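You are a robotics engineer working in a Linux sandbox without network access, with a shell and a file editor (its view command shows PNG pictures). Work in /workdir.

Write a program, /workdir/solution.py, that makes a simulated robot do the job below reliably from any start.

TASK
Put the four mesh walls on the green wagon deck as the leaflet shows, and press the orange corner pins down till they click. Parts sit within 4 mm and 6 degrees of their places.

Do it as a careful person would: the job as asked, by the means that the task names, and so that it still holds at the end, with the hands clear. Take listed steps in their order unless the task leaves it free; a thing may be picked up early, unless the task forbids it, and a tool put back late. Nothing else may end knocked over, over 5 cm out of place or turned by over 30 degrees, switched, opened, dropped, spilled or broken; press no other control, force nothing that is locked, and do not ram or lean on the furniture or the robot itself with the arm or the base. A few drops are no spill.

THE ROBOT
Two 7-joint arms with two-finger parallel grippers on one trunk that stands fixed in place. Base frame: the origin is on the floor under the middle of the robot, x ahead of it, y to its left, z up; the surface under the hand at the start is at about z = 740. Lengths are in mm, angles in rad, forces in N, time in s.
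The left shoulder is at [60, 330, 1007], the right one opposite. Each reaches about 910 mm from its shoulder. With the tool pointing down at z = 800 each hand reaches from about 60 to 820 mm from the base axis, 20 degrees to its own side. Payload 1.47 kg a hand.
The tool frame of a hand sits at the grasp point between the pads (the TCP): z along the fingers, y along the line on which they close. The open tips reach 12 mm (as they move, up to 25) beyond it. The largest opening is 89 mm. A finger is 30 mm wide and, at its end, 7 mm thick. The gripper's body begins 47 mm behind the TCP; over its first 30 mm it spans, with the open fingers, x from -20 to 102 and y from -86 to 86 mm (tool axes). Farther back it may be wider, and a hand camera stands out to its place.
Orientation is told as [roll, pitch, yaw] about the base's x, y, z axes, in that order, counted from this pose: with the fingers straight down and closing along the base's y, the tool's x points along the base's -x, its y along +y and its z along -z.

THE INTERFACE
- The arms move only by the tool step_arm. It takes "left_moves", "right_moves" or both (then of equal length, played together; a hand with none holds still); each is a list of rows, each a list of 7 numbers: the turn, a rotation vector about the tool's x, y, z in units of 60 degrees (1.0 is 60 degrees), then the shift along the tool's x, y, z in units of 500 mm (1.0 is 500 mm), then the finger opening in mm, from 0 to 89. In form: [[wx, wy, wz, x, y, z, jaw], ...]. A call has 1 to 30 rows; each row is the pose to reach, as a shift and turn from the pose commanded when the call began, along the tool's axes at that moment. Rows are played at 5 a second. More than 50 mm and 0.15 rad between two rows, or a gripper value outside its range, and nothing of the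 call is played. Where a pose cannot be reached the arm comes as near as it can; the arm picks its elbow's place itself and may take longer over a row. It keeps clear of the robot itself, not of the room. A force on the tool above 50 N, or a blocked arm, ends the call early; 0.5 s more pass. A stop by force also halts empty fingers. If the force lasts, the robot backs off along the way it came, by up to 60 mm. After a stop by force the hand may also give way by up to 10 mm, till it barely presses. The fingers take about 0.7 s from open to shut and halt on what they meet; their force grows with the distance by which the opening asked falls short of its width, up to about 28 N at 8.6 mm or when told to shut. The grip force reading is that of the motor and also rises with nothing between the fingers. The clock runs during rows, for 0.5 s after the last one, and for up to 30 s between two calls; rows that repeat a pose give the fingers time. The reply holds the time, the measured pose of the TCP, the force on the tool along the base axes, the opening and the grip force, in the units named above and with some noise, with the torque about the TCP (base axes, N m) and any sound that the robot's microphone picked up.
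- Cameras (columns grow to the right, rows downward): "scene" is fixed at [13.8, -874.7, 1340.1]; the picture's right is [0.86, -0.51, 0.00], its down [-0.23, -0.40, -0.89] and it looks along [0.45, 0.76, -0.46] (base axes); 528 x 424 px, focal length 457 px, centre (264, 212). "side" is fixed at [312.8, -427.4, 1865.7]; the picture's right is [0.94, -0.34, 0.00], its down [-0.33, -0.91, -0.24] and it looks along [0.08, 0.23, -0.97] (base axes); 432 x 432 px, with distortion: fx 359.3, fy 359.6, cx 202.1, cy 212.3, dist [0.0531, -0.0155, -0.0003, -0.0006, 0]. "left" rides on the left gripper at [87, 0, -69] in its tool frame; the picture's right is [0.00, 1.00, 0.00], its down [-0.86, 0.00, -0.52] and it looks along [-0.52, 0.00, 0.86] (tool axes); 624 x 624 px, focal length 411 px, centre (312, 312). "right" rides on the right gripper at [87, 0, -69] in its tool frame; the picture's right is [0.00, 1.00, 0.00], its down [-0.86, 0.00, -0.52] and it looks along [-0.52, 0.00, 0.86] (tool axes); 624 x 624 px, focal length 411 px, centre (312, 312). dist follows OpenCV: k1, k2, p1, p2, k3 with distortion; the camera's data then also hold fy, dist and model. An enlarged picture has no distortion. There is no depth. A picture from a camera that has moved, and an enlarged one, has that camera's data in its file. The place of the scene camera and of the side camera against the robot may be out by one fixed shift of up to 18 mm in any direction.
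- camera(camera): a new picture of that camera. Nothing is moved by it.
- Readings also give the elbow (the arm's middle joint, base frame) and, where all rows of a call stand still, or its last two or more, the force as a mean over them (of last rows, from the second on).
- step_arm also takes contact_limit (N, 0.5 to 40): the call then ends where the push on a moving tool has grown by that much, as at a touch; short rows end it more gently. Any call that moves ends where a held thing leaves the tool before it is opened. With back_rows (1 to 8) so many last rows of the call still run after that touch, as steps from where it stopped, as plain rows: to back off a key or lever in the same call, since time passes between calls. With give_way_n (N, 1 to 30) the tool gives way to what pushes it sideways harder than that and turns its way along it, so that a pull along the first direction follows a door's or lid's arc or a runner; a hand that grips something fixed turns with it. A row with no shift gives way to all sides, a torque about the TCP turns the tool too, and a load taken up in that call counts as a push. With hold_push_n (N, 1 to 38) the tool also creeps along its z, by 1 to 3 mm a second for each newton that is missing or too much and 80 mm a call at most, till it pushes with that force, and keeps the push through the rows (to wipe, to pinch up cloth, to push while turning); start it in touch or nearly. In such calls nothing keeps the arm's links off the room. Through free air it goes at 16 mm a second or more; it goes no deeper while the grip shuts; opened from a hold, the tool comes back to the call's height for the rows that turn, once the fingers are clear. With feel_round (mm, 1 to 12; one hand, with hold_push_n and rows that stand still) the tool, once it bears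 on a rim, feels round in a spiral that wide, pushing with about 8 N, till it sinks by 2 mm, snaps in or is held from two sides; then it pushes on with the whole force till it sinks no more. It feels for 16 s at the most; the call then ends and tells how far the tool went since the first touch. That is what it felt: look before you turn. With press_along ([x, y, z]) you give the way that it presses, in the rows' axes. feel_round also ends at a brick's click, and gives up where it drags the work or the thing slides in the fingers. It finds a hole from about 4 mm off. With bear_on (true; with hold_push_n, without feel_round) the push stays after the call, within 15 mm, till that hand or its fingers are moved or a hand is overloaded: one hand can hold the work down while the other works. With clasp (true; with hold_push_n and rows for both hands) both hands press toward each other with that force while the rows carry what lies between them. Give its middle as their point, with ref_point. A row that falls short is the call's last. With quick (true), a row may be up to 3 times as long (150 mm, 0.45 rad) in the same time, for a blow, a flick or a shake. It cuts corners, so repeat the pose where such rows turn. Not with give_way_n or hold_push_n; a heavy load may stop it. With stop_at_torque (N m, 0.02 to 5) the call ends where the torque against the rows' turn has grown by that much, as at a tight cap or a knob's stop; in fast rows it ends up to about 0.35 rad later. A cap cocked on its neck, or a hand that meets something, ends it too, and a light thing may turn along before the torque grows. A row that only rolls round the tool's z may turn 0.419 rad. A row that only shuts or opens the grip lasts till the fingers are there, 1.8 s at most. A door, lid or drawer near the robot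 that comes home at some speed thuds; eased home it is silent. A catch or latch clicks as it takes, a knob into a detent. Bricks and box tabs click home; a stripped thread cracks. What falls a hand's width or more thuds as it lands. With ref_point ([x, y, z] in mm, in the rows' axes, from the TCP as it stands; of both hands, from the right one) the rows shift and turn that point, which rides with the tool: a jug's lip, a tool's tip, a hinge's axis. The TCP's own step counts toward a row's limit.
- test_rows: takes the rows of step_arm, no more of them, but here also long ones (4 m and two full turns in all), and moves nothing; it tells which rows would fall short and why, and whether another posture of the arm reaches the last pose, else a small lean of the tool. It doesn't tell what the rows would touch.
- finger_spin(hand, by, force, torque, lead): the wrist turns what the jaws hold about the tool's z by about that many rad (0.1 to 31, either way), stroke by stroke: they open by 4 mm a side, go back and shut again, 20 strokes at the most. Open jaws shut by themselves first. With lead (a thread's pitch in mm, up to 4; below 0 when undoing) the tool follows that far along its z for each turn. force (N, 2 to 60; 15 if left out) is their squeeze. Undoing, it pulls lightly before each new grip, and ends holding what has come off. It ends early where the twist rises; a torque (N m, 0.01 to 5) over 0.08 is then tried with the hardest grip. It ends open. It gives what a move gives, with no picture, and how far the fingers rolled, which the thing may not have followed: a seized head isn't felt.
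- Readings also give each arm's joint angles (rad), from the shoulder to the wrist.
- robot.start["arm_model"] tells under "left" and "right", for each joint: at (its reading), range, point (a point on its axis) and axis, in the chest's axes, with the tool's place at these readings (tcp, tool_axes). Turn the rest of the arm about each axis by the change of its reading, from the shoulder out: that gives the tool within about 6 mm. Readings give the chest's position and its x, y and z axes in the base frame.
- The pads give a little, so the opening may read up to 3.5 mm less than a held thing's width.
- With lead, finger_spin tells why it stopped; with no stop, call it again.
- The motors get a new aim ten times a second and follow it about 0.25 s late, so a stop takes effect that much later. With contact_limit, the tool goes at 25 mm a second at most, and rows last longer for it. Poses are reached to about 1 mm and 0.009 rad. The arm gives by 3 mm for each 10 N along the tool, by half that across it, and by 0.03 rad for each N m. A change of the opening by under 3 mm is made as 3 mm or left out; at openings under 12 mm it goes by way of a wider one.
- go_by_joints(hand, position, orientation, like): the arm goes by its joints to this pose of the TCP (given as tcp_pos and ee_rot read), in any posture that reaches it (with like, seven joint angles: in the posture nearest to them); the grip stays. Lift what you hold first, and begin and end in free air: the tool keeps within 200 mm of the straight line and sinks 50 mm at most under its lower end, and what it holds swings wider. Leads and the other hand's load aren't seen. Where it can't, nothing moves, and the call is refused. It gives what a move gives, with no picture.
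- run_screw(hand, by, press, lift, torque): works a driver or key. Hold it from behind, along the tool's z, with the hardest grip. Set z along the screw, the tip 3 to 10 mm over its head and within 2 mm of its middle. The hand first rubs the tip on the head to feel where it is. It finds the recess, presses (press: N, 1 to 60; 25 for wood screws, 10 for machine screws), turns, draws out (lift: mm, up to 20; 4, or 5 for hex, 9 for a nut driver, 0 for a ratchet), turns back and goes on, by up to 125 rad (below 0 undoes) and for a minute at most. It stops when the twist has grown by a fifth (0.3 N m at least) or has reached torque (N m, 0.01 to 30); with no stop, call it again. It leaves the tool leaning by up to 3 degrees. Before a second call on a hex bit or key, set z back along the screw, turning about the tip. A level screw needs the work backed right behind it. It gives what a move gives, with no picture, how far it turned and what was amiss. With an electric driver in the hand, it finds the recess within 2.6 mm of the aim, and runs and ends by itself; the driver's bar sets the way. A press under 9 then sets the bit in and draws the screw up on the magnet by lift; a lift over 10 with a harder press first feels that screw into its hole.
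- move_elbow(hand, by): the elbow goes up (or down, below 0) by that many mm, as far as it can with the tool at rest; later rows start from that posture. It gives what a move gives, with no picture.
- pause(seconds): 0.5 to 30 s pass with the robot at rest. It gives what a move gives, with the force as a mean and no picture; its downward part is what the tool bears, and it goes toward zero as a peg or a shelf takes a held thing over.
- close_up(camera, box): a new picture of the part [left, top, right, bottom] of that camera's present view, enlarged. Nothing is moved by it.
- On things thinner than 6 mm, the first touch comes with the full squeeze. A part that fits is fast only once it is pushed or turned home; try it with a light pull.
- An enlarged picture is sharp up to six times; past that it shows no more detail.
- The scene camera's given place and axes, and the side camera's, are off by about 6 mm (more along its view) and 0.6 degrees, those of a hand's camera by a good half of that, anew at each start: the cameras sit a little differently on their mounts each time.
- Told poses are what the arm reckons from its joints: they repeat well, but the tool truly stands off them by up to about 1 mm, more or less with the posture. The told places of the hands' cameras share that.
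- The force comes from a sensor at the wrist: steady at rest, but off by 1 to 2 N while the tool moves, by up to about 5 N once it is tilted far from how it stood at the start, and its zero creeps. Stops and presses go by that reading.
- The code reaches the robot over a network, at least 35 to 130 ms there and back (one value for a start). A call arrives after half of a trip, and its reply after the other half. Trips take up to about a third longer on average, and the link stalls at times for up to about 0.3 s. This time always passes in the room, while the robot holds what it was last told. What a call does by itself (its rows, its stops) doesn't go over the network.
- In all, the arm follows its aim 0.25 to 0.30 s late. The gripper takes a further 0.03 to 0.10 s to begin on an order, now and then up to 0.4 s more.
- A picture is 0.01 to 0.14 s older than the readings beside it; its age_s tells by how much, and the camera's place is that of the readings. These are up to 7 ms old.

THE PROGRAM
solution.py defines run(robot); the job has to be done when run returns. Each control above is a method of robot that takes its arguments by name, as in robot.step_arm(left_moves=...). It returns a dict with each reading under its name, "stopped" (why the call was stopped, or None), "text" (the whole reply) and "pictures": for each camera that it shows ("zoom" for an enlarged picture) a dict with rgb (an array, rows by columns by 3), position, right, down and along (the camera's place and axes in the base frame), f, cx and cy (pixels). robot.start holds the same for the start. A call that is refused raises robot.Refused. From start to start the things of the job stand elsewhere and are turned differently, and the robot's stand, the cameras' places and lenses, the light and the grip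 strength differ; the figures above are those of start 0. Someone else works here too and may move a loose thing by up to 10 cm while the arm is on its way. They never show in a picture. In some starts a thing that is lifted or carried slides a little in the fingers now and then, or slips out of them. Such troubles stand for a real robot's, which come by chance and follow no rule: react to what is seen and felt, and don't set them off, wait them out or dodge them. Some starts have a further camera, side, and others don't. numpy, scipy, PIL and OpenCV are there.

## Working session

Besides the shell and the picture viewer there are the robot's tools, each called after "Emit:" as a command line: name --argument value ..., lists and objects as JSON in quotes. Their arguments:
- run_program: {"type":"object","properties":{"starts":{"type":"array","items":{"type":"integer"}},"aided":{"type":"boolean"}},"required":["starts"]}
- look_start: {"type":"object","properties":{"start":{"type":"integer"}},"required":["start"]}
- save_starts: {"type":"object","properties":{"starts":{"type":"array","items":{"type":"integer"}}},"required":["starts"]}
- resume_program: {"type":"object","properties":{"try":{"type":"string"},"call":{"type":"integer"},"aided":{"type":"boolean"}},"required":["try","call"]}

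Start 0 reads:
time_s: 0.0
left_tcp_pos: [379.6, 97.0, 1117.8]
left_ee_rot: [0.002, 0.0, 0.004]
left_ft_force: [0.0, 0.0, 0.0]
left_ft_torque: [0.0, 0.0, 0.0]
left_grip_width: 88.7
left_grip_force: 0.0
left_joint angles: [0.869, -0.271, -0.199, 1.883, -0.054, 1.525, -2.459]
left_elbow: [49.1, 359.1, 1303.1]
right_tcp_pos: [411.7, -340.1, 1088.2]
right_ee_rot: [0.002, 0.0, 0.002]
right_ft_force: [0.0, 0.0, 0.0]
right_ft_torque: [0.0, 0.0, 0.0]
right_grip_width: 88.7
right_grip_force: 0.1
right_joint angles: [-1.133, -0.679, 0.759, 2.08, 0.449, 1.588, 2.653]
right_elbow: [26.9, -175.0, 1258.7]
chest position: [-0.0, 0.1, 1007.1]
chest axes: [[1.0, 0.0004, 0.0], [-0.0004, 1.0, 0.0], [0.0, 0.0, 1.0]]
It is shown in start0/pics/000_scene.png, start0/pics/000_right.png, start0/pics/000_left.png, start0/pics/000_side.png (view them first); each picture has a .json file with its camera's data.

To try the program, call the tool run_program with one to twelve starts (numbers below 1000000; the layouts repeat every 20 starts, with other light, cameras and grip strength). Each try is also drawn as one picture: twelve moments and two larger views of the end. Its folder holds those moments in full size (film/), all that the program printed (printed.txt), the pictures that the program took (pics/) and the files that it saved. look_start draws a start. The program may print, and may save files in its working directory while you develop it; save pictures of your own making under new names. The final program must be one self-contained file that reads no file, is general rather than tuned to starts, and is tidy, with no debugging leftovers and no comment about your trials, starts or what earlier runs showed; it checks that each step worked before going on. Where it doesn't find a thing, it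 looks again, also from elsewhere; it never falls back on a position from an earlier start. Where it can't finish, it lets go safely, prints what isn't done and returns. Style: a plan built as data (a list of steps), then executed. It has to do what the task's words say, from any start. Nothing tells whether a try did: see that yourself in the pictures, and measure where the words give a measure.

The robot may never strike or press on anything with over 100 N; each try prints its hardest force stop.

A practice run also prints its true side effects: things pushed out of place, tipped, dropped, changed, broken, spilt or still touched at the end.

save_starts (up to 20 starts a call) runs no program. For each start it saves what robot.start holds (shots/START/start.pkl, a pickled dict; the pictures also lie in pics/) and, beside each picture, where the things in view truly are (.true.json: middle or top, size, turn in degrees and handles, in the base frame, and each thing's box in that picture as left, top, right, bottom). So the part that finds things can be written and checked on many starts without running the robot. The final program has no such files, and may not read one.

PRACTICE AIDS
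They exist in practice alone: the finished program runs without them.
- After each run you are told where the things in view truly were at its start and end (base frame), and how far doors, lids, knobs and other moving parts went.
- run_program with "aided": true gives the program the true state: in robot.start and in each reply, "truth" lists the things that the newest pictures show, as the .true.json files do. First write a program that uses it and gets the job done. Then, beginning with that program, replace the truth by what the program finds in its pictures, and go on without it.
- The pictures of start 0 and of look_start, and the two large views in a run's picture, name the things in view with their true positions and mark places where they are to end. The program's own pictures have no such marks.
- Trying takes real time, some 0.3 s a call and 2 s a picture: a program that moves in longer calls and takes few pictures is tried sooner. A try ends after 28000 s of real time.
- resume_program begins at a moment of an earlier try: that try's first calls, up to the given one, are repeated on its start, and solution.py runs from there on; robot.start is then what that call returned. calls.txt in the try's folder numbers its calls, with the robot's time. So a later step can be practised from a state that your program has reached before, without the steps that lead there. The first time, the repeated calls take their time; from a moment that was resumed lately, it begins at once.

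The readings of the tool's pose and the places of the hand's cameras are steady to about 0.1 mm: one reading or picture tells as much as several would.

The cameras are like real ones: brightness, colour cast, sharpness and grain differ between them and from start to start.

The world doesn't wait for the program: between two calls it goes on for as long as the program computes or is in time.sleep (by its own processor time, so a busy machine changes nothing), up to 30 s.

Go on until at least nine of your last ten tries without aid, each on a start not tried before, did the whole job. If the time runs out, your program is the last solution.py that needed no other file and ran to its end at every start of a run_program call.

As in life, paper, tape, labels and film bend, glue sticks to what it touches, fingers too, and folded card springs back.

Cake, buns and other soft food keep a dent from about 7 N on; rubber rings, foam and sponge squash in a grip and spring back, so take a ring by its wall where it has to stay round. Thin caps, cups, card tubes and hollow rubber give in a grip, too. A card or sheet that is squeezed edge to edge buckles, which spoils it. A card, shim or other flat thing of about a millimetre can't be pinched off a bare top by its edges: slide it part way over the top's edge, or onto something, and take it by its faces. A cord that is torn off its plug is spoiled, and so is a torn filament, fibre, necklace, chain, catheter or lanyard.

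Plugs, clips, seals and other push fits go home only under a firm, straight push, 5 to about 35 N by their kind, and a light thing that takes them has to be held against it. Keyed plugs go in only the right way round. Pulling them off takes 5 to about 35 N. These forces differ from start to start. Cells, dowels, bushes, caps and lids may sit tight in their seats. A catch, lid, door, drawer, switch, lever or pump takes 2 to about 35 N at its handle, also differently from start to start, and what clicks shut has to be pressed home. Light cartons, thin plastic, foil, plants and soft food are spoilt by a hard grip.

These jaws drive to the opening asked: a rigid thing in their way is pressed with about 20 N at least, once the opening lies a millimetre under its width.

```bash
cd /workdir; ls -laR . | head -50; for f in start0/pics/*.json; do echo $f; cat $f; echo; done; nproc; python3 -V
```

```text
.:
total 16
drwxr-xr-x  4 agent agent 4096 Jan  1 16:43 .
drwxr-xr-x 22 root  root  4096 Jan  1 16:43 ..
drwxr-xr-x  2 agent agent 4096 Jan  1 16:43 pics
drwxr-xr-x  3 agent agent 4096 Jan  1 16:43 start0

./pics:
total 8
drwxr-xr-x 2 agent agent 4096 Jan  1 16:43 .
drwxr-xr-x 4 agent agent 4096 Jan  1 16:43 ..

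./start0:
total 12
drwxr-xr-x 3 agent agent 4096 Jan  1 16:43 .
drwxr-xr-x 4 agent agent 4096 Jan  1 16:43 ..
drwxr-xr-x 2 agent agent 4096 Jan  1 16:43 pics

./start0/pics:
total 1720
drwxr-xr-x 2 agent agent   4096 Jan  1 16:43 .
drwxr-xr-x 3 agent agent   4096 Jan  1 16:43 ..
-rw-r--r-- 1 agent agent    191 Jan  1  1970 000_left.json
-rw-r--r-- 1 agent agent 548376 Jan  1  1970 000_left.png
-rw-r--r-- 1 agent agent    194 Jan  1  1970 000_right.json
-rw-r--r-- 1 agent agent 544433 Jan  1  1970 000_right.png
-rw-r--r-- 1 agent agent    196 Jan  1  1970 000_scene.json
-rw-r--r-- 1 agent agent 337630 Jan  1  1970 000_scene.png
-rw-r--r-- 1 agent agent    276 Jan  1  1970 000_side.json
-rw-r--r-- 1 agent agent 302283 Jan  1  1970 000_side.png
start0/pics/000_left.json
{"position": [293.3, 96.6, 1187.5], "right": [-0.002, 1.0, 0.0005], "down": [0.8558, 0.0014, 0.5172], "along": [0.5172, 0.0015, -0.8558], "f": 411.4, "cx": 312.0, "cy": 312.0, "age_s": 0.013}
start0/pics/000_right.json
{"position": [325.4, -341.1, 1157.6], "right": [-0.0009, 1.0, 0.0005], "down": [0.8558, 0.0006, 0.5173], "along": [0.5173, 0.0009, -0.8558], "f": 411.4, "cx": 312.0, "cy": 312.0, "age_s": 0.035}
start0/pics/000_scene.json
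{"position": [13.8, -874.7, 1340.1], "right": [0.8627, -0.5057, 0.0], "down": [-0.2339, -0.3991, -0.8866], "along": [0.4483, 0.7649, -0.4626], "f": 457.1, "cx": 264.0, "cy": 212.0, "age_s": 0.038}
start0/pics/000_side.json
{"position": [312.8, -427.4, 1865.7], "right": [0.9388, -0.3444, 0.0], "down": [-0.3339, -0.9104, -0.2441], "along": [0.0841, 0.2292, -0.9697], "f": 359.3, "cx": 202.1, "cy": 212.3, "fy": 359.6, "dist": [0.0531, -0.0155, -0.0003, -0.0006, 0], "model": "radial", "age_s": 0.02}
2
Python 3.13.15
```

View /workdir/start0/pics/000_scene.png

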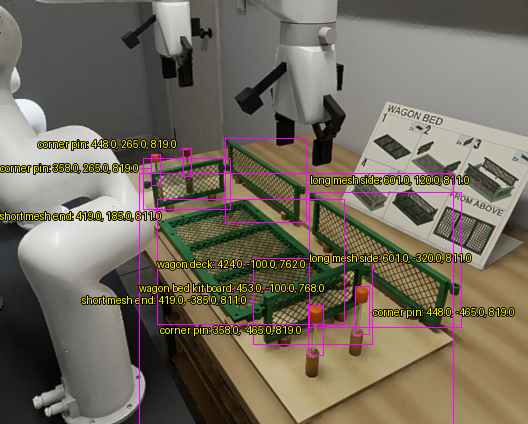

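View /workdir/start0/pics/000_right.png

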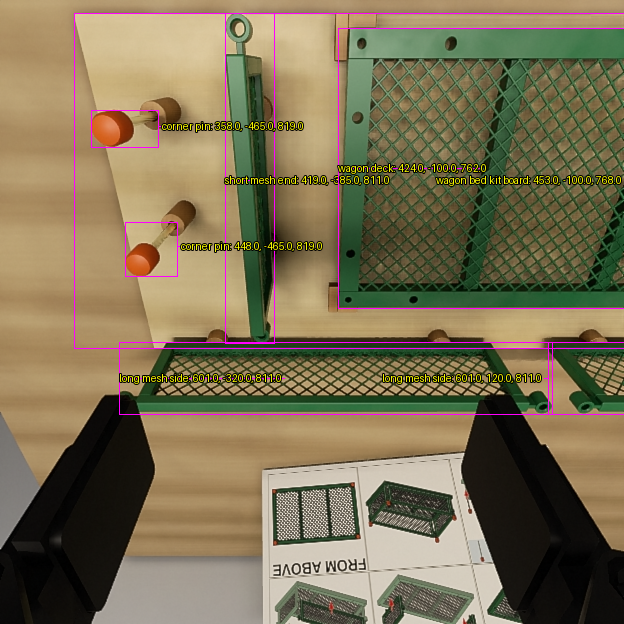

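View /workdir/start0/pics/000_left.png

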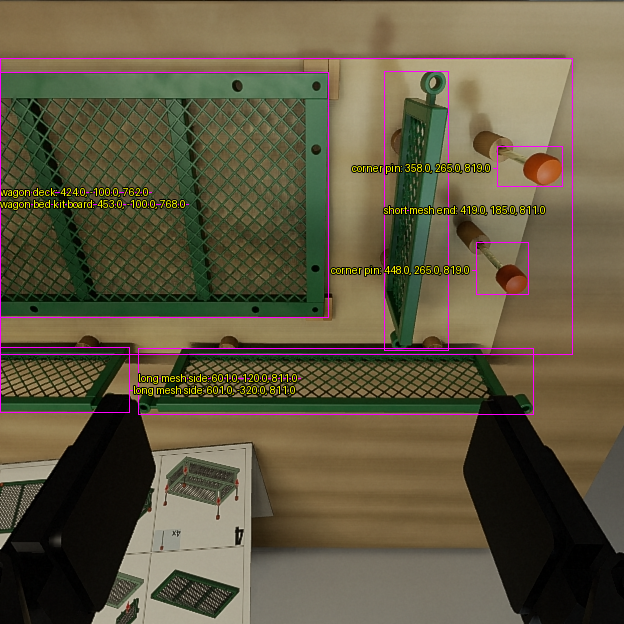

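View /workdir/start0/pics/000_side.png

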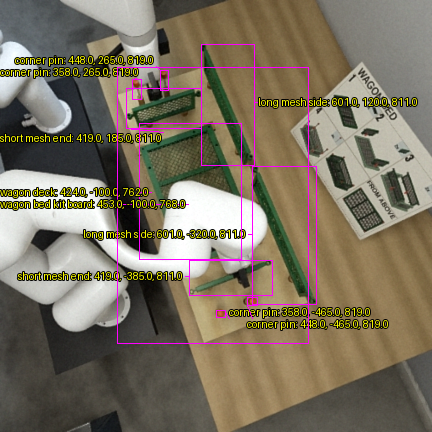

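Emit:
save_starts --starts '[0,1,2,3,4,5,6,7,8,9,10,11,12,13,14,15,16,17,18,19]'

```text
shots/0: start.pkl, pics/000_scene.true.json, pics/000_right.true.json, pics/000_left.true.json, pics/000_side.true.json
shots/1: start.pkl, pics/000_scene.true.json, pics/000_right.true.json, pics/000_left.true.json, pics/000_side.true.json
shots/2: start.pkl, pics/000_scene.true.json, pics/000_right.true.json, pics/000_left.true.json, pics/000_side.true.json
shots/3: start.pkl, pics/000_scene.true.json, pics/000_right.true.json, pics/000_left.true.json, pics/000_side.true.json
shots/4: start.pkl, pics/000_scene.true.json, pics/000_right.true.json, pics/000_left.true.json, pics/000_side.true.json
shots/5: start.pkl, pics/000_scene.true.json, pics/000_right.true.json, pics/000_left.true.json, pics/000_side.true.json
shots/6: start.pkl, pics/000_scene.true.json, pics/000_right.true.json, pics/000_left.true.json, pics/000_side.true.json
shots/7: start.pkl, pics/000_scene.true.json, pics/000_right.true.json, pics/000_left.true.json, pics/000_side.true.json
shots/8: start.pkl, pics/000_scene.true.json, pics/000_right.true.json, pics/000_left.true.json, pics/000_side.true.json
shots/9: start.pkl, pics/000_scene.true.json, pics/000_right.true.json, pics/000_left.true.json, pics/000_side.true.json
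shots/10: start.pkl, pics/000_scene.true.json, pics/000_right.true.json, pics/000_left.true.json, pics/000_side.true.json
shots/11: start.pkl, pics/000_scene.true.json, pics/000_right.true.json, pics/000_left.true.json, pics/000_side.true.json
shots/12: start.pkl, pics/000_scene.true.json, pics/000_right.true.json, pics/000_left.true.json, pics/000_side.true.json
shots/13: start.pkl, pics/000_scene.true.json, pics/000_right.true.json, pics/000_left.true.json, pics/000_side.true.json
shots/14: start.pkl, pics/000_scene.true.json, pics/000_right.true.json, pics/000_left.true.json, pics/000_side.true.json
shots/15: start.pkl, pics/000_scene.true.json, pics/000_right.true.json, pics/000_left.true.json, pics/000_side.true.json
shots/16: start.pkl, pics/000_scene.true.json, pics/000_right.true.json, pics/000_left.true.json, pics/000_side.true.json
shots/17: start.pkl, pics/000_scene.true.json, pics/000_right.true.json, pics/000_left.true.json, pics/000_side.true.json
shots/18: start.pkl, pics/000_scene.true.json, pics/000_right.true.json, pics/000_left.true.json, pics/000_side.true.json
shots/19: start.pkl, pics/000_scene.true.json, pics/000_right.true.json, pics/000_left.true.json, pics/000_side.true.json
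```

```bash
cd /workdir; ls shots/0 shots/0/pics; cat shots/0/pics/000_scene.true.json; echo; python3 -c "
import pickle
s=pickle.load(open('shots/0/start.pkl','rb'))
for k,v in s.items():
    if k=='pictures':
        for c,p in v.items(): print(c,{a:(b if a!='rgb' else b.shape) for a,b in p.items()})
    else: print(k,':',v)
"
```

```text
shots/0:
pics
start.pkl

shots/0/pics:
000_left.json
000_left.png
000_left.true.json
000_right.json
000_right.png
000_right.true.json
000_scene.json
000_scene.png
000_scene.true.json
000_side.json
000_side.png
000_side.true.json
{"time_s": 0.0, "things": [{"name": "short mesh end", "centre": [419.0, 185.0, 811.0], "size": [245.0, 15.0, 117.0], "yaw": 0.0, "tilt": 0, "foot_top_z": [753.0, 870.0], "box": [143, 158, 230, 209]}, {"name": "long mesh side", "centre": [601.0, 120.0, 811.0], "size": [415.0, 15.0, 117.0], "yaw": -90.0, "tilt": 0, "foot_top_z": [753.0, 870.0], "box": [225, 138, 306, 222]}, {"name": "short mesh end", "centre": [419.0, -385.0, 811.0], "size": [245.0, 15.0, 117.0], "yaw": 0.0, "tilt": 0, "foot_top_z": [753.0, 870.0], "box": [253, 258, 372, 344]}, {"name": "long mesh side", "centre": [601.0, -320.0, 811.0], "size": [415.0, 15.0, 117.0], "yaw": -90.0, "tilt": 0, "foot_top_z": [753.0, 870.0], "box": [309, 192, 461, 327]}, {"name": "corner pin", "centre": [358.0, 265.0, 819.0], "size": [20.0, 20.0, 134.0], "yaw": -90.0, "tilt": 0, "foot_top_z": [752.0, 885.0], "box": [151, 154, 160, 185]}, {"name": "corner pin", "centre": [448.0, 265.0, 819.0], "size": [20.0, 20.0, 134.0], "yaw": -90.0, "tilt": 0, "foot_top_z": [752.0, 885.0], "box": [183, 148, 191, 176]}, {"name": "corner pin", "centre": [358.0, -465.0, 819.0], "size": [20.0, 20.0, 134.0], "yaw": -90.0, "tilt": 0, "foot_top_z": [752.0, 885.0], "box": [308, 305, 323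, 355]}, {"name": "corner pin", "centre": [448.0, -465.0, 819.0], "size": [20.0, 20.0, 134.0], "yaw": -90.0, "tilt": 0, "foot_top_z": [752.0, 885.0], "box": [355, 286, 369, 334]}, {"name": "wagon deck", "centre": [424.0, -100.0, 762.0], "size": [420.0, 250.0, 20.0], "yaw": -90.0, "tilt": 0, "foot_top_z": [752.0, 772.0], "box": [157, 199, 344, 324]}, {"name": "wagon bed kit board", "centre": [453.0, -100.0, 768.0], "size": [860.0, 330.0, 57.0], "yaw": -90.0, "tilt": 0, "foot_top_z": [740.0, 797.0], "box": [139, 173, 453, 424]}]}
stopped : None
text : time_s: 0.0
left_tcp_pos: [379.6, 97.0, 1117.8]
left_ee_rot: [0.002, 0.0, 0.004]
left_ft_force: [0.0, 0.0, 0.0]
left_ft_torque: [0.0, 0.0, 0.0]
left_grip_width: 88.7
left_grip_force: 0.0
left_joint angles: [0.869, -0.271, -0.199, 1.883, -0.054, 1.525, -2.459]
left_elbow: [49.1, 359.1, 1303.1]
right_tcp_pos: [411.7, -340.1, 1088.2]
right_ee_rot: [0.002, 0.0, 0.002]
right_ft_force: [0.0, 0.0, 0.0]
right_ft_torque: [0.0, 0.0, 0.0]
right_grip_width: 88.7
right_grip_force: 0.1
right_joint angles: [-1.133, -0.679, 0.759, 2.08, 0.449, 1.588, 2.653]
right_elbow: [26.9, -175.0, 1258.7]
chest position: [-0.0, 0.1, 1007.1]
chest axes: [[1.0, 0.0004, 0.0], [-0.0004, 1.0, 0.0], [0.0, 0.0, 1.0]]
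time_s : 0.0
left_tcp_pos : [379.6, 97.0, 1117.8]
left_ee_rot : [0.002, 0.0, 0.004]
left_ft_force : [0.0, 0.0, 0.0]
left_ft_torque : [0.0, 0.0, 0.0]
left_grip_width : 88.7
left_grip_force : 0.0
left_joint angles : [0.869, -0.271, -0.199, 1.883, -0.054, 1.525, -2.459]
left_elbow : [49.1, 359.1, 1303.1]
right_tcp_pos : [411.7, -340.1, 1088.2]
right_ee_rot : [0.002, 0.0, 0.002]
right_ft_force : [0.0, 0.0, 0.0]
right_ft_torque : [0.0, 0.0, 0.0]
right_grip_width : 88.7
right_grip_force : 0.1
right_joint angles : [-1.133, -0.679, 0.759, 2.08, 0.449, 1.588, 2.653]
right_elbow : [26.9, -175.0, 1258.7]
chest position : [-0.0, 0.1, 1007.1]
chest axes : [[1.0, 0.0004, 0.0], [-0.0004, 1.0, 0.0], [0.0, 0.0, 1.0]]
scene {'position': array([  13.8, -874.7, 1340.1]), 'right': array([ 0.8627, -0.5057,  0.    ]), 'down': array([-0.2339, -0.3991, -0.8866]), 'along': array([ 0.4483,  0.7649, -0.4626]), 'f': 457.1, 'cx': 264.0, 'cy': 212.0, 'age_s': 0.038, 'rgb': (424, 528, 3)}
right {'position': array([ 325.4, -341.1, 1157.6]), 'right': array([-9.e-04,  1.e+00,  5.e-04]), 'down': array([8.558e-01, 6.000e-04, 5.173e-01]), 'along': array([ 0.5173,  0.0009, -0.8558]), 'f': 411.4, 'cx': 312.0, 'cy': 312.0, 'age_s': 0.035, 'rgb': (624, 624, 3)}
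left {'position': array([ 293.3,   96.6, 1187.5]), 'right': array([-2.e-03,  1.e+00,  5.e-04]), 'down': array([0.8558, 0.0014, 0.5172]), 'along': array([ 0.5172,  0.0015, -0.8558]), 'f': 411.4, 'cx': 312.0, 'cy': 312.0, 'age_s': 0.013, 'rgb': (624, 624, 3)}
side {'position': array([ 312.8, -427.4, 1865.7]), 'right': array([ 0.9388, -0.3444,  0.    ]), 'down': array([-0.3339, -0.9104, -0.2441]), 'along': array([ 0.0841,  0.2292, -0.9697]), 'f': 359.3, 'cx': 202.1, 'cy': 212.3, 'fy': 359.6, 'dist': array([ 0.0531, -0.0155, -0.0003, -0.0006,  0.    ]), 'model': 'radial', 'age_s': 0.02, 'rgb': (432, 432, 3)}
arm_model : {'left': {'at': [0.86848, -0.27122, -0.19809, 1.88321, -0.05393, 1.52507, -2.45952], 'range': [[-3.05433, 3.05433], [-2.02458, 2.05949], [-3.05433, 3.05433], [-0.05236, 3.15905], [-3.05433, 3.05433], [-1.65806, 3.10669], [-3.05433, 3.05433]], 'point': [[60.0, 330.0, 0.0], [60.0, 330.0, 0.0], [9.3, 389.9, 282.3], [49.2, 358.8, 296.1], [320.6, 144.6, 357.6], [320.6, 144.6, 357.6], [379.8, 96.9, 260.6]], 'axis': [[0.0, 0.0, -1.0], [0.7633, 0.646, 0.0], [0.1731, -0.2046, -0.9634], [0.6259, 0.7781, -0.0528], [-0.7769, 0.628, 0.0461], [0.6287, 0.7777, 0.001], [-0.0003, -0.001, 1.0]], 'slides': [False, False, False, False, False, False, False], 'tcp': [379.8, 97.1, 110.8], 'tool_axes': [[-1.0, -0.0023, -0.0003], [-0.0023, 1.0, 0.001], [0.0003, 0.001, -1.0]]}, 'right': {'at': [-1.13202, -0.67946, 0.75939, 2.08096, 0.4489, 1.58877, 2.6529], 'range': [[-3.05433, 3.05433], [-2.02458, 2.05949], [-3.05433, 3.05433], [-0.05236, 3.15905], [-3.05433, 3.05433], [-1.65806, 3.10669], [-3.05433, 3.05433]], 'point': [[60.0, -330.0, 0.0], [60.0, -330.0, 0.0], [-18.2, -163.3, 227.9], [27.1, -174.8, 251.8], [344.3, -304.9, 327.9], [344.3, -304.9, 327.9], [411.5, -340.4, 230.9]], 'axis':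 [[0.0, 0.0, 1.0], [0.9053, 0.4248, 0.0], [-0.2669, 0.5689, 0.7779], [0.4291, 0.7929, -0.4326], [0.8834, -0.4683, 0.0179], [0.4683, 0.8836, 0.0014], [0.0006, 0.0012, -1.0]], 'slides': [False, False, False, False, False, False, False], 'tcp': [411.6, -340.2, 81.1], 'tool_axes': [[-1.0, -0.0012, -0.0006], [-0.0012, 1.0, 0.0012], [0.0006, 0.0012, -1.0]]}}
```

```bash
cd /workdir; python3 -c "
import pickle,json,glob
for i in range(20):
    s=pickle.load(open(f'shots/{i}/start.pkl','rb'))
    print('---',i,list(s['pictures']),s['left_tcp_pos'],s['left_ee_rot'],s['right_tcp_pos'],s['right_ee_rot'],s['chest position'], s['pictures']['left']['f'], s['pictures']['scene']['position'])
    seen={}
    for f in glob.glob(f'shots/{i}/pics/*.true.json'):
        for t in json.load(open(f))['things']:
            seen[(t['name'],tuple(t['centre']))]=t
    for k in sorted(seen):
        t=seen[k]; print('   ',t['name'],t['centre'],t['size'],t['yaw'],t['foot_top_z'])
"
```

```text
--- 0 ['scene', 'right', 'left', 'side'] [379.6, 97.0, 1117.8] [0.002, 0.0, 0.004] [411.7, -340.1, 1088.2] [0.002, 0.0, 0.002] [-0.0, 0.1, 1007.1] 411.4 [  13.8 -874.7 1340.1]
    corner pin [358.0, -465.0, 819.0] [20.0, 20.0, 134.0] -90.0 [752.0, 885.0]
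    corner pin [358.0, 265.0, 819.0] [20.0, 20.0, 134.0] -90.0 [752.0, 885.0]
    corner pin [448.0, -465.0, 819.0] [20.0, 20.0, 134.0] -90.0 [752.0, 885.0]
    corner pin [448.0, 265.0, 819.0] [20.0, 20.0, 134.0] -90.0 [752.0, 885.0]
    long mesh side [601.0, -320.0, 811.0] [415.0, 15.0, 117.0] -90.0 [753.0, 870.0]
    long mesh side [601.0, 120.0, 811.0] [415.0, 15.0, 117.0] -90.0 [753.0, 870.0]
    short mesh end [419.0, -385.0, 811.0] [245.0, 15.0, 117.0] 0.0 [753.0, 870.0]
    short mesh end [419.0, 185.0, 811.0] [245.0, 15.0, 117.0] 0.0 [753.0, 870.0]
    wagon bed kit board [453.0, -100.0, 768.0] [860.0, 330.0, 57.0] -90.0 [740.0, 797.0]
    wagon deck [424.0, -100.0, 762.0] [420.0, 250.0, 20.0] -90.0 [752.0, 772.0]
--- 1 ['scene', 'right', 'left', 'side'] [385.6, 69.0, 1122.6] [-0.002, 0.0, 0.002] [390.7, -248.6, 1077.6] [-0.001, -0.001, 0.002] [0.1, -0.0, 1006.9] 411.4 [  -36.9 -1276.5  1295.4]
    corner pin [358.0, -465.0, 819.0] [20.0, 20.0, 134.0] -90.0 [752.0, 885.0]
    corner pin [358.0, 265.0, 819.0] [20.0, 20.0, 134.0] -90.0 [752.0, 885.0]
    corner pin [448.0, -465.0, 819.0] [20.0, 20.0, 134.0] -90.0 [752.0, 885.0]
    corner pin [448.0, 265.0, 819.0] [20.0, 20.0, 134.0] -90.0 [752.0, 885.0]
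    long mesh side [601.0, -320.0, 811.0] [415.0, 15.0, 117.0] -90.0 [753.0, 870.0]
    long mesh side [601.0, 120.0, 811.0] [415.0, 15.0, 117.0] -90.0 [753.0, 870.0]
    short mesh end [419.0, -385.0, 811.0] [245.0, 15.0, 117.0] 0.0 [753.0, 870.0]
    short mesh end [419.0, 185.0, 811.0] [245.0, 15.0, 117.0] 0.0 [753.0, 870.0]
    wagon bed kit board [453.0, -100.0, 768.0] [860.0, 330.0, 57.0] -90.0 [740.0, 797.0]
    wagon deck [424.0, -100.0, 762.0] [420.0, 250.0, 20.0] -90.0 [752.0, 772.0]
--- 2 ['scene', 'right', 'left', 'side'] [359.9, 155.7, 1097.3] [0.0, -0.003, 0.0] [414.0, -206.7, 1065.6] [0.0, 0.0, 0.0] [0.1, 0.1, 1006.9] 411.4 [  75.5  851.8 1306. ]
    corner pin [308.0, -365.0, 819.0] [20.0, 20.0, 134.0] -90.0 [752.0, 885.0]
    corner pin [308.0, 365.0, 819.0] [20.0, 20.0, 134.0] -90.0 [752.0, 885.0]
    corner pin [398.0, -365.0, 819.0] [20.0, 20.0, 134.0] -90.0 [752.0, 885.0]
    corner pin [398.0, 365.0, 819.0] [20.0, 20.0, 134.0] -90.0 [752.0, 885.0]
    long mesh side [551.0, -220.0, 811.0] [415.0, 15.0, 117.0] -90.0 [753.0, 870.0]
    long mesh side [551.0, 220.0, 811.0] [415.0, 15.0, 117.0] -90.0 [753.0, 870.0]
    short mesh end [369.0, -285.0, 811.0] [245.0, 15.0, 117.0] 0.0 [753.0, 870.0]
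    short mesh end [369.0, 285.0, 811.0] [245.0, 15.0, 117.0] 0.0 [753.0, 870.0]
    wagon bed kit board [403.0, 0.0, 768.0] [860.0, 330.0, 57.0] -90.0 [740.0, 797.0]
    wagon deck [374.0, 0.0, 762.0] [420.0, 250.0, 20.0] -90.0 [752.0, 772.0]
--- 3 ['scene', 'right', 'left', 'side'] [380.8, 91.0, 1059.6] [0.0, 0.0, 0.0] [481.3, -316.0, 1032.7] [0.002, 0.0, -0.002] [-0.1, 0.1, 1007.0] 411.4 [ 233.   875.  1182.3]
    corner pin [308.0, -415.0, 819.0] [20.0, 20.0, 134.0] -90.0 [752.0, 885.0]
    corner pin [308.0, 315.0, 819.0] [20.0, 20.0, 134.0] -90.0 [752.0, 885.0]
    corner pin [398.0, -415.0, 819.0] [20.0, 20.0, 134.0] -90.0 [752.0, 885.0]
    corner pin [398.0, 315.0, 819.0] [20.0, 20.0, 134.0] -90.0 [752.0, 885.0]
    long mesh side [551.0, -270.0, 811.0] [415.0, 15.0, 117.0] -90.0 [753.0, 870.0]
    long mesh side [551.0, 170.0, 811.0] [415.0, 15.0, 117.0] -90.0 [753.0, 870.0]
    short mesh end [369.0, -335.0, 811.0] [245.0, 15.0, 117.0] 0.0 [753.0, 870.0]
    short mesh end [369.0, 235.0, 811.0] [245.0, 15.0, 117.0] 0.0 [753.0, 870.0]
    wagon bed kit board [403.0, -50.0, 768.0] [860.0, 330.0, 57.0] -90.0 [740.0, 797.0]
    wagon deck [374.0, -50.0, 762.0] [420.0, 250.0, 20.0] -90.0 [752.0, 772.0]
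--- 4 ['scene', 'right', 'left', 'side'] [417.4, 199.5, 1079.1] [0.0, 0.0, 0.0] [364.7, -142.1, 1117.7] [0.0, 0.0, 0.0] [0.1, -0.0, 1006.9] 411.4 [ 369.6 -941.2 1239.7]
    corner pin [308.0, -365.0, 819.0] [20.0, 20.0, 134.0] -90.0 [752.0, 885.0]
    corner pin [308.0, 365.0, 819.0] [20.0, 20.0, 134.0] -90.0 [752.0, 885.0]
    corner pin [398.0, -365.0, 819.0] [20.0, 20.0, 134.0] -90.0 [752.0, 885.0]
    corner pin [398.0, 365.0, 819.0] [20.0, 20.0, 134.0] -90.0 [752.0, 885.0]
    long mesh side [551.0, -220.0, 811.0] [415.0, 15.0, 117.0] -90.0 [753.0, 870.0]
    long mesh side [551.0, 220.0, 811.0] [415.0, 15.0, 117.0] -90.0 [753.0, 870.0]
    short mesh end [369.0, -285.0, 811.0] [245.0, 15.0, 117.0] 0.0 [753.0, 870.0]
    short mesh end [369.0, 285.0, 811.0] [245.0, 15.0, 117.0] 0.0 [753.0, 870.0]
    wagon bed kit board [403.0, 0.0, 768.0] [860.0, 330.0, 57.0] -90.0 [740.0, 797.0]
    wagon deck [374.0, 0.0, 762.0] [420.0, 250.0, 20.0] -90.0 [752.0, 772.0]
--- 5 ['scene', 'right', 'left', 'side'] [420.8, 274.1, 1014.4] [0.0, 0.0, 0.0] [383.0, -79.5, 1104.1] [0.0, 0.0, 0.002] [-0.1, 0.0, 1006.8] 411.4 [ -10.8  923.  1182.3]
    corner pin [358.0, -265.0, 819.0] [20.0, 20.0, 134.0] -90.0 [752.0, 885.0]
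    corner pin [358.0, 465.0, 819.0] [20.0, 20.0, 134.0] -90.0 [752.0, 885.0]
    corner pin [448.0, -265.0, 819.0] [20.0, 20.0, 134.0] -90.0 [752.0, 885.0]
    corner pin [448.0, 465.0, 819.0] [20.0, 20.0, 134.0] -90.0 [752.0, 885.0]
    long mesh side [601.0, -120.0, 811.0] [415.0, 15.0, 117.0] -90.0 [753.0, 870.0]
    long mesh side [601.0, 320.0, 811.0] [415.0, 15.0, 117.0] -90.0 [753.0, 870.0]
    short mesh end [419.0, -185.0, 811.0] [245.0, 15.0, 117.0] 0.0 [753.0, 870.0]
    short mesh end [419.0, 385.0, 811.0] [245.0, 15.0, 117.0] 0.0 [753.0, 870.0]
    wagon bed kit board [453.0, 100.0, 768.0] [860.0, 330.0, 57.0] -90.0 [740.0, 797.0]
    wagon deck [424.0, 100.0, 762.0] [420.0, 250.0, 20.0] -90.0 [752.0, 772.0]
--- 6 ['scene', 'right', 'left', 'side'] [397.4, 356.2, 1039.5] [0.002, 0.0, 0.0] [457.8, -67.6, 1033.1] [0.0, 0.0, 0.0] [-0.1, -0.0, 1007.1] 411.4 [  25.7 -749.7 1303.2]
    corner pin [308.0, -265.0, 819.0] [20.0, 20.0, 134.0] -90.0 [752.0, 885.0]
    corner pin [308.0, 465.0, 819.0] [20.0, 20.0, 134.0] -90.0 [752.0, 885.0]
    corner pin [398.0, -265.0, 819.0] [20.0, 20.0, 134.0] -90.0 [752.0, 885.0]
    corner pin [398.0, 465.0, 819.0] [20.0, 20.0, 134.0] -90.0 [752.0, 885.0]
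    long mesh side [551.0, -120.0, 811.0] [415.0, 15.0, 117.0] -90.0 [753.0, 870.0]
    long mesh side [551.0, 320.0, 811.0] [415.0, 15.0, 117.0] -90.0 [753.0, 870.0]
    short mesh end [369.0, -185.0, 811.0] [245.0, 15.0, 117.0] 0.0 [753.0, 870.0]
    short mesh end [369.0, 385.0, 811.0] [245.0, 15.0, 117.0] 0.0 [753.0, 870.0]
    wagon bed kit board [403.0, 100.0, 768.0] [860.0, 330.0, 57.0] -90.0 [740.0, 797.0]
    wagon deck [374.0, 100.0, 762.0] [420.0, 250.0, 20.0] -90.0 [752.0, 772.0]
--- 7 ['scene', 'right', 'left', 'side'] [413.4, 208.6, 1036.4] [0.0, -0.002, 0.002] [441.1, -139.4, 1016.8] [0.0, 0.0, 0.0] [-0.1, -0.0, 1007.1] 411.4 [ 139.8 -873.6 1262.9]
    corner pin [308.0, -365.0, 819.0] [20.0, 20.0, 134.0] -90.0 [752.0, 885.0]
    corner pin [308.0, 365.0, 819.0] [20.0, 20.0, 134.0] -90.0 [752.0, 885.0]
    corner pin [398.0, -365.0, 819.0] [20.0, 20.0, 134.0] -90.0 [752.0, 885.0]
    corner pin [398.0, 365.0, 819.0] [20.0, 20.0, 134.0] -90.0 [752.0, 885.0]
    long mesh side [551.0, -220.0, 811.0] [415.0, 15.0, 117.0] -90.0 [753.0, 870.0]
    long mesh side [551.0, 220.0, 811.0] [415.0, 15.0, 117.0] -90.0 [753.0, 870.0]
    short mesh end [369.0, -285.0, 811.0] [245.0, 15.0, 117.0] 0.0 [753.0, 870.0]
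    short mesh end [369.0, 285.0, 811.0] [245.0, 15.0, 117.0] 0.0 [753.0, 870.0]
    wagon bed kit board [403.0, 0.0, 768.0] [860.0, 330.0, 57.0] -90.0 [740.0, 797.0]
    wagon deck [374.0, 0.0, 762.0] [420.0, 250.0, 20.0] -90.0 [752.0, 772.0]
--- 8 ['scene', 'right', 'left', 'side'] [352.9, 169.1, 1091.6] [-0.002, 0.0, 0.002] [371.4, -124.5, 1112.6] [0.0, 0.0, 0.0] [0.1, 0.1, 1006.9] 411.4 [ 174.2 1623.1 1423. ]
    corner pin [358.0, -365.0, 819.0] [20.0, 20.0, 134.0] -90.0 [752.0, 885.0]
    corner pin [358.0, 365.0, 819.0] [20.0, 20.0, 134.0] -90.0 [752.0, 885.0]
    corner pin [448.0, -365.0, 819.0] [20.0, 20.0, 134.0] -90.0 [752.0, 885.0]
    corner pin [448.0, 365.0, 819.0] [20.0, 20.0, 134.0] -90.0 [752.0, 885.0]
    long mesh side [601.0, -220.0, 811.0] [415.0, 15.0, 117.0] -90.0 [753.0, 870.0]
    long mesh side [601.0, 220.0, 811.0] [415.0, 15.0, 117.0] -90.0 [753.0, 870.0]
    short mesh end [419.0, -285.0, 811.0] [245.0, 15.0, 117.0] 0.0 [753.0, 870.0]
    short mesh end [419.0, 285.0, 811.0] [245.0, 15.0, 117.0] 0.0 [753.0, 870.0]
    wagon bed kit board [453.0, 0.0, 768.0] [860.0, 330.0, 57.0] -90.0 [740.0, 797.0]
    wagon deck [424.0, 0.0, 762.0] [420.0, 250.0, 20.0] -90.0 [752.0, 772.0]
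--- 9 ['scene', 'right', 'left', 'side'] [388.7, 50.1, 1082.6] [0.0, 0.0, 0.004] [383.6, -258.3, 1112.7] [0.0, 0.0, 0.0] [0.2, -0.0, 1007.1] 411.4 [ 166.9  822.  1171.4]
    corner pin [308.0, -465.0, 819.0] [20.0, 20.0, 134.0] -90.0 [752.0, 885.0]
    corner pin [308.0, 265.0, 819.0] [20.0, 20.0, 134.0] -90.0 [752.0, 885.0]
    corner pin [398.0, -465.0, 819.0] [20.0, 20.0, 134.0] -90.0 [752.0, 885.0]
    corner pin [398.0, 265.0, 819.0] [20.0, 20.0, 134.0] -90.0 [752.0, 885.0]
    long mesh side [551.0, -320.0, 811.0] [415.0, 15.0, 117.0] -90.0 [753.0, 870.0]
    long mesh side [551.0, 120.0, 811.0] [415.0, 15.0, 117.0] -90.0 [753.0, 870.0]
    short mesh end [369.0, -385.0, 811.0] [245.0, 15.0, 117.0] 0.0 [753.0, 870.0]
    short mesh end [369.0, 185.0, 811.0] [245.0, 15.0, 117.0] 0.0 [753.0, 870.0]
    wagon bed kit board [403.0, -100.0, 768.0] [860.0, 330.0, 57.0] -90.0 [740.0, 797.0]
    wagon deck [374.0, -100.0, 762.0] [420.0, 250.0, 20.0] -90.0 [752.0, 772.0]
--- 10 ['scene', 'right', 'left', 'side'] [412.2, 339.2, 1065.9] [0.0, 0.0, 0.0] [462.2, -28.7, 1038.7] [0.0, 0.002, 0.0] [-0.1, -0.0, 1006.9] 411.4 [  38.3 1367.3 1148.7]
    corner pin [308.0, -265.0, 819.0] [20.0, 20.0, 134.0] -90.0 [752.0, 885.0]
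    corner pin [308.0, 465.0, 819.0] [20.0, 20.0, 134.0] -90.0 [752.0, 885.0]
    corner pin [398.0, -265.0, 819.0] [20.0, 20.0, 134.0] -90.0 [752.0, 885.0]
    corner pin [398.0, 465.0, 819.0] [20.0, 20.0, 134.0] -90.0 [752.0, 885.0]
    long mesh side [551.0, -120.0, 811.0] [415.0, 15.0, 117.0] -90.0 [753.0, 870.0]
    long mesh side [551.0, 320.0, 811.0] [415.0, 15.0, 117.0] -90.0 [753.0, 870.0]
    short mesh end [369.0, -185.0, 811.0] [245.0, 15.0, 117.0] 0.0 [753.0, 870.0]
    short mesh end [369.0, 385.0, 811.0] [245.0, 15.0, 117.0] 0.0 [753.0, 870.0]
    wagon bed kit board [403.0, 100.0, 768.0] [860.0, 330.0, 57.0] -90.0 [740.0, 797.0]
    wagon deck [374.0, 100.0, 762.0] [420.0, 250.0, 20.0] -90.0 [752.0, 772.0]
--- 11 ['scene', 'right', 'left', 'side'] [462.7, 12.5, 1016.0] [0.0, -0.002, 0.002] [344.7, -308.8, 1117.9] [0.0, 0.0, 0.002] [0.1, 0.1, 1006.9] 411.4 [ 366.8  799.9 1329. ]
    corner pin [308.0, -465.0, 819.0] [20.0, 20.0, 134.0] -90.0 [752.0, 885.0]
    corner pin [308.0, 265.0, 819.0] [20.0, 20.0, 134.0] -90.0 [752.0, 885.0]
    corner pin [398.0, -465.0, 819.0] [20.0, 20.0, 134.0] -90.0 [752.0, 885.0]
    corner pin [398.0, 265.0, 819.0] [20.0, 20.0, 134.0] -90.0 [752.0, 885.0]
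    long mesh side [551.0, -320.0, 811.0] [415.0, 15.0, 117.0] -90.0 [753.0, 870.0]
    long mesh side [551.0, 120.0, 811.0] [415.0, 15.0, 117.0] -90.0 [753.0, 870.0]
    short mesh end [369.0, -385.0, 811.0] [245.0, 15.0, 117.0] 0.0 [753.0, 870.0]
    short mesh end [369.0, 185.0, 811.0] [245.0, 15.0, 117.0] 0.0 [753.0, 870.0]
    wagon bed kit board [403.0, -100.0, 768.0] [860.0, 330.0, 57.0] -90.0 [740.0, 797.0]
    wagon deck [374.0, -100.0, 762.0] [420.0, 250.0, 20.0] -90.0 [752.0, 772.0]
--- 12 ['scene', 'right', 'left', 'side'] [376.1, 268.8, 1123.4] [0.0, 0.003, 0.0] [437.0, -153.3, 1058.4] [-0.001, -0.002, 0.0] [-0.2, -0.1, 1007.0] 411.4 [  83.5 -870.4 1105.5]
    corner pin [308.0, -315.0, 819.0] [20.0, 20.0, 134.0] -90.0 [752.0, 885.0]
    corner pin [308.0, 415.0, 819.0] [20.0, 20.0, 134.0] -90.0 [752.0, 885.0]
    corner pin [398.0, -315.0, 819.0] [20.0, 20.0, 134.0] -90.0 [752.0, 885.0]
    corner pin [398.0, 415.0, 819.0] [20.0, 20.0, 134.0] -90.0 [752.0, 885.0]
    long mesh side [551.0, -170.0, 811.0] [415.0, 15.0, 117.0] -90.0 [753.0, 870.0]
    long mesh side [551.0, 270.0, 811.0] [415.0, 15.0, 117.0] -90.0 [753.0, 870.0]
    short mesh end [369.0, -235.0, 811.0] [245.0, 15.0, 117.0] 0.0 [753.0, 870.0]
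    short mesh end [369.0, 335.0, 811.0] [245.0, 15.0, 117.0] 0.0 [753.0, 870.0]
    wagon bed kit board [403.0, 50.0, 768.0] [860.0, 330.0, 57.0] -90.0 [740.0, 797.0]
    wagon deck [374.0, 50.0, 762.0] [420.0, 250.0, 20.0] -90.0 [752.0, 772.0]
--- 13 ['scene', 'right', 'left', 'side'] [402.8, 228.0, 1067.9] [0.001, -0.002, 0.0] [441.7, -138.4, 1043.4] [0.0, 0.0, 0.0] [-0.1, -0.1, 1006.8] 411.4 [  53.4 -788.4 1311.3]
    corner pin [308.0, -315.0, 819.0] [20.0, 20.0, 134.0] -90.0 [752.0, 885.0]
    corner pin [308.0, 415.0, 819.0] [20.0, 20.0, 134.0] -90.0 [752.0, 885.0]
    corner pin [398.0, -315.0, 819.0] [20.0, 20.0, 134.0] -90.0 [752.0, 885.0]
    corner pin [398.0, 415.0, 819.0] [20.0, 20.0, 134.0] -90.0 [752.0, 885.0]
    long mesh side [551.0, -170.0, 811.0] [415.0, 15.0, 117.0] -90.0 [753.0, 870.0]
    long mesh side [551.0, 270.0, 811.0] [415.0, 15.0, 117.0] -90.0 [753.0, 870.0]
    short mesh end [369.0, -235.0, 811.0] [245.0, 15.0, 117.0] 0.0 [753.0, 870.0]
    short mesh end [369.0, 335.0, 811.0] [245.0, 15.0, 117.0] 0.0 [753.0, 870.0]
    wagon bed kit board [403.0, 50.0, 768.0] [860.0, 330.0, 57.0] -90.0 [740.0, 797.0]
    wagon deck [374.0, 50.0, 762.0] [420.0, 250.0, 20.0] -90.0 [752.0, 772.0]
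--- 14 ['scene', 'right', 'left', 'side'] [383.1, 259.2, 1067.2] [0.0, 0.0, 0.0] [438.6, -148.4, 1045.2] [-0.002, 0.0, 0.0] [0.1, 0.1, 1007.0] 411.4 [ 211.7 -876.3 1135.1]
    corner pin [408.0, -315.0, 819.0] [20.0, 20.0, 134.0] -90.0 [752.0, 885.0]
    corner pin [408.0, 415.0, 819.0] [20.0, 20.0, 134.0] -90.0 [752.0, 885.0]
    corner pin [498.0, -315.0, 819.0] [20.0, 20.0, 134.0] -90.0 [752.0, 885.0]
    corner pin [498.0, 415.0, 819.0] [20.0, 20.0, 134.0] -90.0 [752.0, 885.0]
    long mesh side [651.0, -170.0, 811.0] [415.0, 15.0, 117.0] -90.0 [753.0, 870.0]
    long mesh side [651.0, 270.0, 811.0] [415.0, 15.0, 117.0] -90.0 [753.0, 870.0]
    short mesh end [469.0, -235.0, 811.0] [245.0, 15.0, 117.0] 0.0 [753.0, 870.0]
    short mesh end [469.0, 335.0, 811.0] [245.0, 15.0, 117.0] 0.0 [753.0, 870.0]
    wagon bed kit board [503.0, 50.0, 768.0] [860.0, 330.0, 57.0] -90.0 [740.0, 797.0]
    wagon deck [474.0, 50.0, 762.0] [420.0, 250.0, 20.0] -90.0 [752.0, 772.0]
--- 15 ['scene', 'right', 'left', 'side'] [364.2, 144.2, 1089.6] [0.0, 0.0, 0.0] [425.3, -182.8, 1051.3] [0.0, 0.0, 0.0] [0.1, -0.0, 1007.0] 411.4 [ 151.7 -857.8 1277. ]
    corner pin [308.0, -365.0, 819.0] [20.0, 20.0, 134.0] -90.0 [752.0, 885.0]
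    corner pin [308.0, 365.0, 819.0] [20.0, 20.0, 134.0] -90.0 [752.0, 885.0]
    corner pin [398.0, -365.0, 819.0] [20.0, 20.0, 134.0] -90.0 [752.0, 885.0]
    corner pin [398.0, 365.0, 819.0] [20.0, 20.0, 134.0] -90.0 [752.0, 885.0]
    long mesh side [551.0, -220.0, 811.0] [415.0, 15.0, 117.0] -90.0 [753.0, 870.0]
    long mesh side [551.0, 220.0, 811.0] [415.0, 15.0, 117.0] -90.0 [753.0, 870.0]
    short mesh end [369.0, -285.0, 811.0] [245.0, 15.0, 117.0] 0.0 [753.0, 870.0]
    short mesh end [369.0, 285.0, 811.0] [245.0, 15.0, 117.0] 0.0 [753.0, 870.0]
    wagon bed kit board [403.0, 0.0, 768.0] [860.0, 330.0, 57.0] -90.0 [740.0, 797.0]
    wagon deck [374.0, 0.0, 762.0] [420.0, 250.0, 20.0] -90.0 [752.0, 772.0]
--- 16 ['scene', 'right', 'left', 'side'] [429.4, 172.2, 1049.5] [0.0, 0.0, 0.0] [410.0, -214.7, 1065.3] [0.0, 0.0, 0.0] [-0.1, 0.0, 1007.1] 411.4 [ 147.9 -943.3 1186.7]
    corner pin [408.0, -415.0, 819.0] [20.0, 20.0, 134.0] -90.0 [752.0, 885.0]
    corner pin [408.0, 315.0, 819.0] [20.0, 20.0, 134.0] -90.0 [752.0, 885.0]
    corner pin [498.0, -415.0, 819.0] [20.0, 20.0, 134.0] -90.0 [752.0, 885.0]
    corner pin [498.0, 315.0, 819.0] [20.0, 20.0, 134.0] -90.0 [752.0, 885.0]
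    long mesh side [651.0, -270.0, 811.0] [415.0, 15.0, 117.0] -90.0 [753.0, 870.0]
    long mesh side [651.0, 170.0, 811.0] [415.0, 15.0, 117.0] -90.0 [753.0, 870.0]
    short mesh end [469.0, -335.0, 811.0] [245.0, 15.0, 117.0] 0.0 [753.0, 870.0]
    short mesh end [469.0, 235.0, 811.0] [245.0, 15.0, 117.0] 0.0 [753.0, 870.0]
    wagon bed kit board [503.0, -50.0, 768.0] [860.0, 330.0, 57.0] -90.0 [740.0, 797.0]
    wagon deck [474.0, -50.0, 762.0] [420.0, 250.0, 20.0] -90.0 [752.0, 772.0]
--- 17 ['scene', 'right', 'left', 'side'] [430.2, 298.2, 1020.1] [0.0, -0.002, 0.0] [366.9, -137.0, 1116.3] [0.0, 0.0, 0.0] [-0.1, -0.1, 1006.9] 411.4 [ 208.4  987.1 1153. ]
    corner pin [358.0, -315.0, 819.0] [20.0, 20.0, 134.0] -90.0 [752.0, 885.0]
    corner pin [358.0, 415.0, 819.0] [20.0, 20.0, 134.0] -90.0 [752.0, 885.0]
    corner pin [448.0, -315.0, 819.0] [20.0, 20.0, 134.0] -90.0 [752.0, 885.0]
    corner pin [448.0, 415.0, 819.0] [20.0, 20.0, 134.0] -90.0 [752.0, 885.0]
    long mesh side [601.0, -170.0, 811.0] [415.0, 15.0, 117.0] -90.0 [753.0, 870.0]
    long mesh side [601.0, 270.0, 811.0] [415.0, 15.0, 117.0] -90.0 [753.0, 870.0]
    short mesh end [419.0, -235.0, 811.0] [245.0, 15.0, 117.0] 0.0 [753.0, 870.0]
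    short mesh end [419.0, 335.0, 811.0] [245.0, 15.0, 117.0] 0.0 [753.0, 870.0]
    wagon bed kit board [453.0, 50.0, 768.0] [860.0, 330.0, 57.0] -90.0 [740.0, 797.0]
    wagon deck [424.0, 50.0, 762.0] [420.0, 250.0, 20.0] -90.0 [752.0, 772.0]
--- 18 ['scene', 'right', 'left', 'side'] [374.9, 112.4, 1094.4] [-0.001, 0.002, 0.005] [374.0, -273.1, 1074.5] [0.0, 0.0, 0.0] [-0.1, 0.1, 1007.1] 411.4 [ 492.   944.4 1125.6]
    corner pin [308.0, -415.0, 819.0] [20.0, 20.0, 134.0] -90.0 [752.0, 885.0]
    corner pin [308.0, 315.0, 819.0] [20.0, 20.0, 134.0] -90.0 [752.0, 885.0]
    corner pin [398.0, -415.0, 819.0] [20.0, 20.0, 134.0] -90.0 [752.0, 885.0]
    corner pin [398.0, 315.0, 819.0] [20.0, 20.0, 134.0] -90.0 [752.0, 885.0]
    long mesh side [551.0, -270.0, 811.0] [415.0, 15.0, 117.0] -90.0 [753.0, 870.0]
    long mesh side [551.0, 170.0, 811.0] [415.0, 15.0, 117.0] -90.0 [753.0, 870.0]
    short mesh end [369.0, -335.0, 811.0] [245.0, 15.0, 117.0] 0.0 [753.0, 870.0]
    short mesh end [369.0, 235.0, 811.0] [245.0, 15.0, 117.0] 0.0 [753.0, 870.0]
    wagon bed kit board [403.0, -50.0, 768.0] [860.0, 330.0, 57.0] -90.0 [740.0, 797.0]
    wagon deck [374.0, -50.0, 762.0] [420.0, 250.0, 20.0] -90.0 [752.0, 772.0]
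--- 19 ['scene', 'right', 'left', 'side'] [348.9, 177.7, 1115.8] [0.0, 0.0, 0.002] [453.6, -91.1, 1044.8] [0.0, 0.0, 0.002] [0.1, -0.0, 1007.0] 411.4 [ 113.  -830.5 1225.6]
    corner pin [308.0, -315.0, 819.0] [20.0, 20.0, 134.0] -90.0 [752.0, 885.0]
    corner pin [308.0, 415.0, 819.0] [20.0, 20.0, 134.0] -90.0 [752.0, 885.0]
    corner pin [398.0, -315.0, 819.0] [20.0, 20.0, 134.0] -90.0 [752.0, 885.0]
    corner pin [398.0, 415.0, 819.0] [20.0, 20.0, 134.0] -90.0 [752.0, 885.0]
    long mesh side [551.0, -170.0, 811.0] [415.0, 15.0, 117.0] -90.0 [753.0, 870.0]
    long mesh side [551.0, 270.0, 811.0] [415.0, 15.0, 117.0] -90.0 [753.0, 870.0]
    short mesh end [369.0, -235.0, 811.0] [245.0, 15.0, 117.0] 0.0 [753.0, 870.0]
    short mesh end [369.0, 335.0, 811.0] [245.0, 15.0, 117.0] 0.0 [753.0, 870.0]
    wagon bed kit board [403.0, 50.0, 768.0] [860.0, 330.0, 57.0] -90.0 [740.0, 797.0]
    wagon deck [374.0, 50.0, 762.0] [420.0, 250.0, 20.0] -90.0 [752.0, 772.0]
```

```bash
cd /workdir; mkdir -p v; python3 -c "
import pickle,numpy as np
from PIL import Image
for cam,name in (('scene','sc'),('right','r'),('left','l')):
    ims=[pickle.load(open(f'shots/{i}/start.pkl','rb'))['pictures'][cam]['rgb'] for i in range(20)]
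    W,H=400,(320 if cam=='scene' else 400)
    M=Image.new('RGB',(W*5,H*4))
    for i,a in enumerate(ims): M.paste(Image.fromarray(a).resize((W,H),Image.LANCZOS),(W*(i%5),H*(i//5)))
    M.save(f'v/all_{name}.jpg',quality=90)
"
```

```text
(no output)
```

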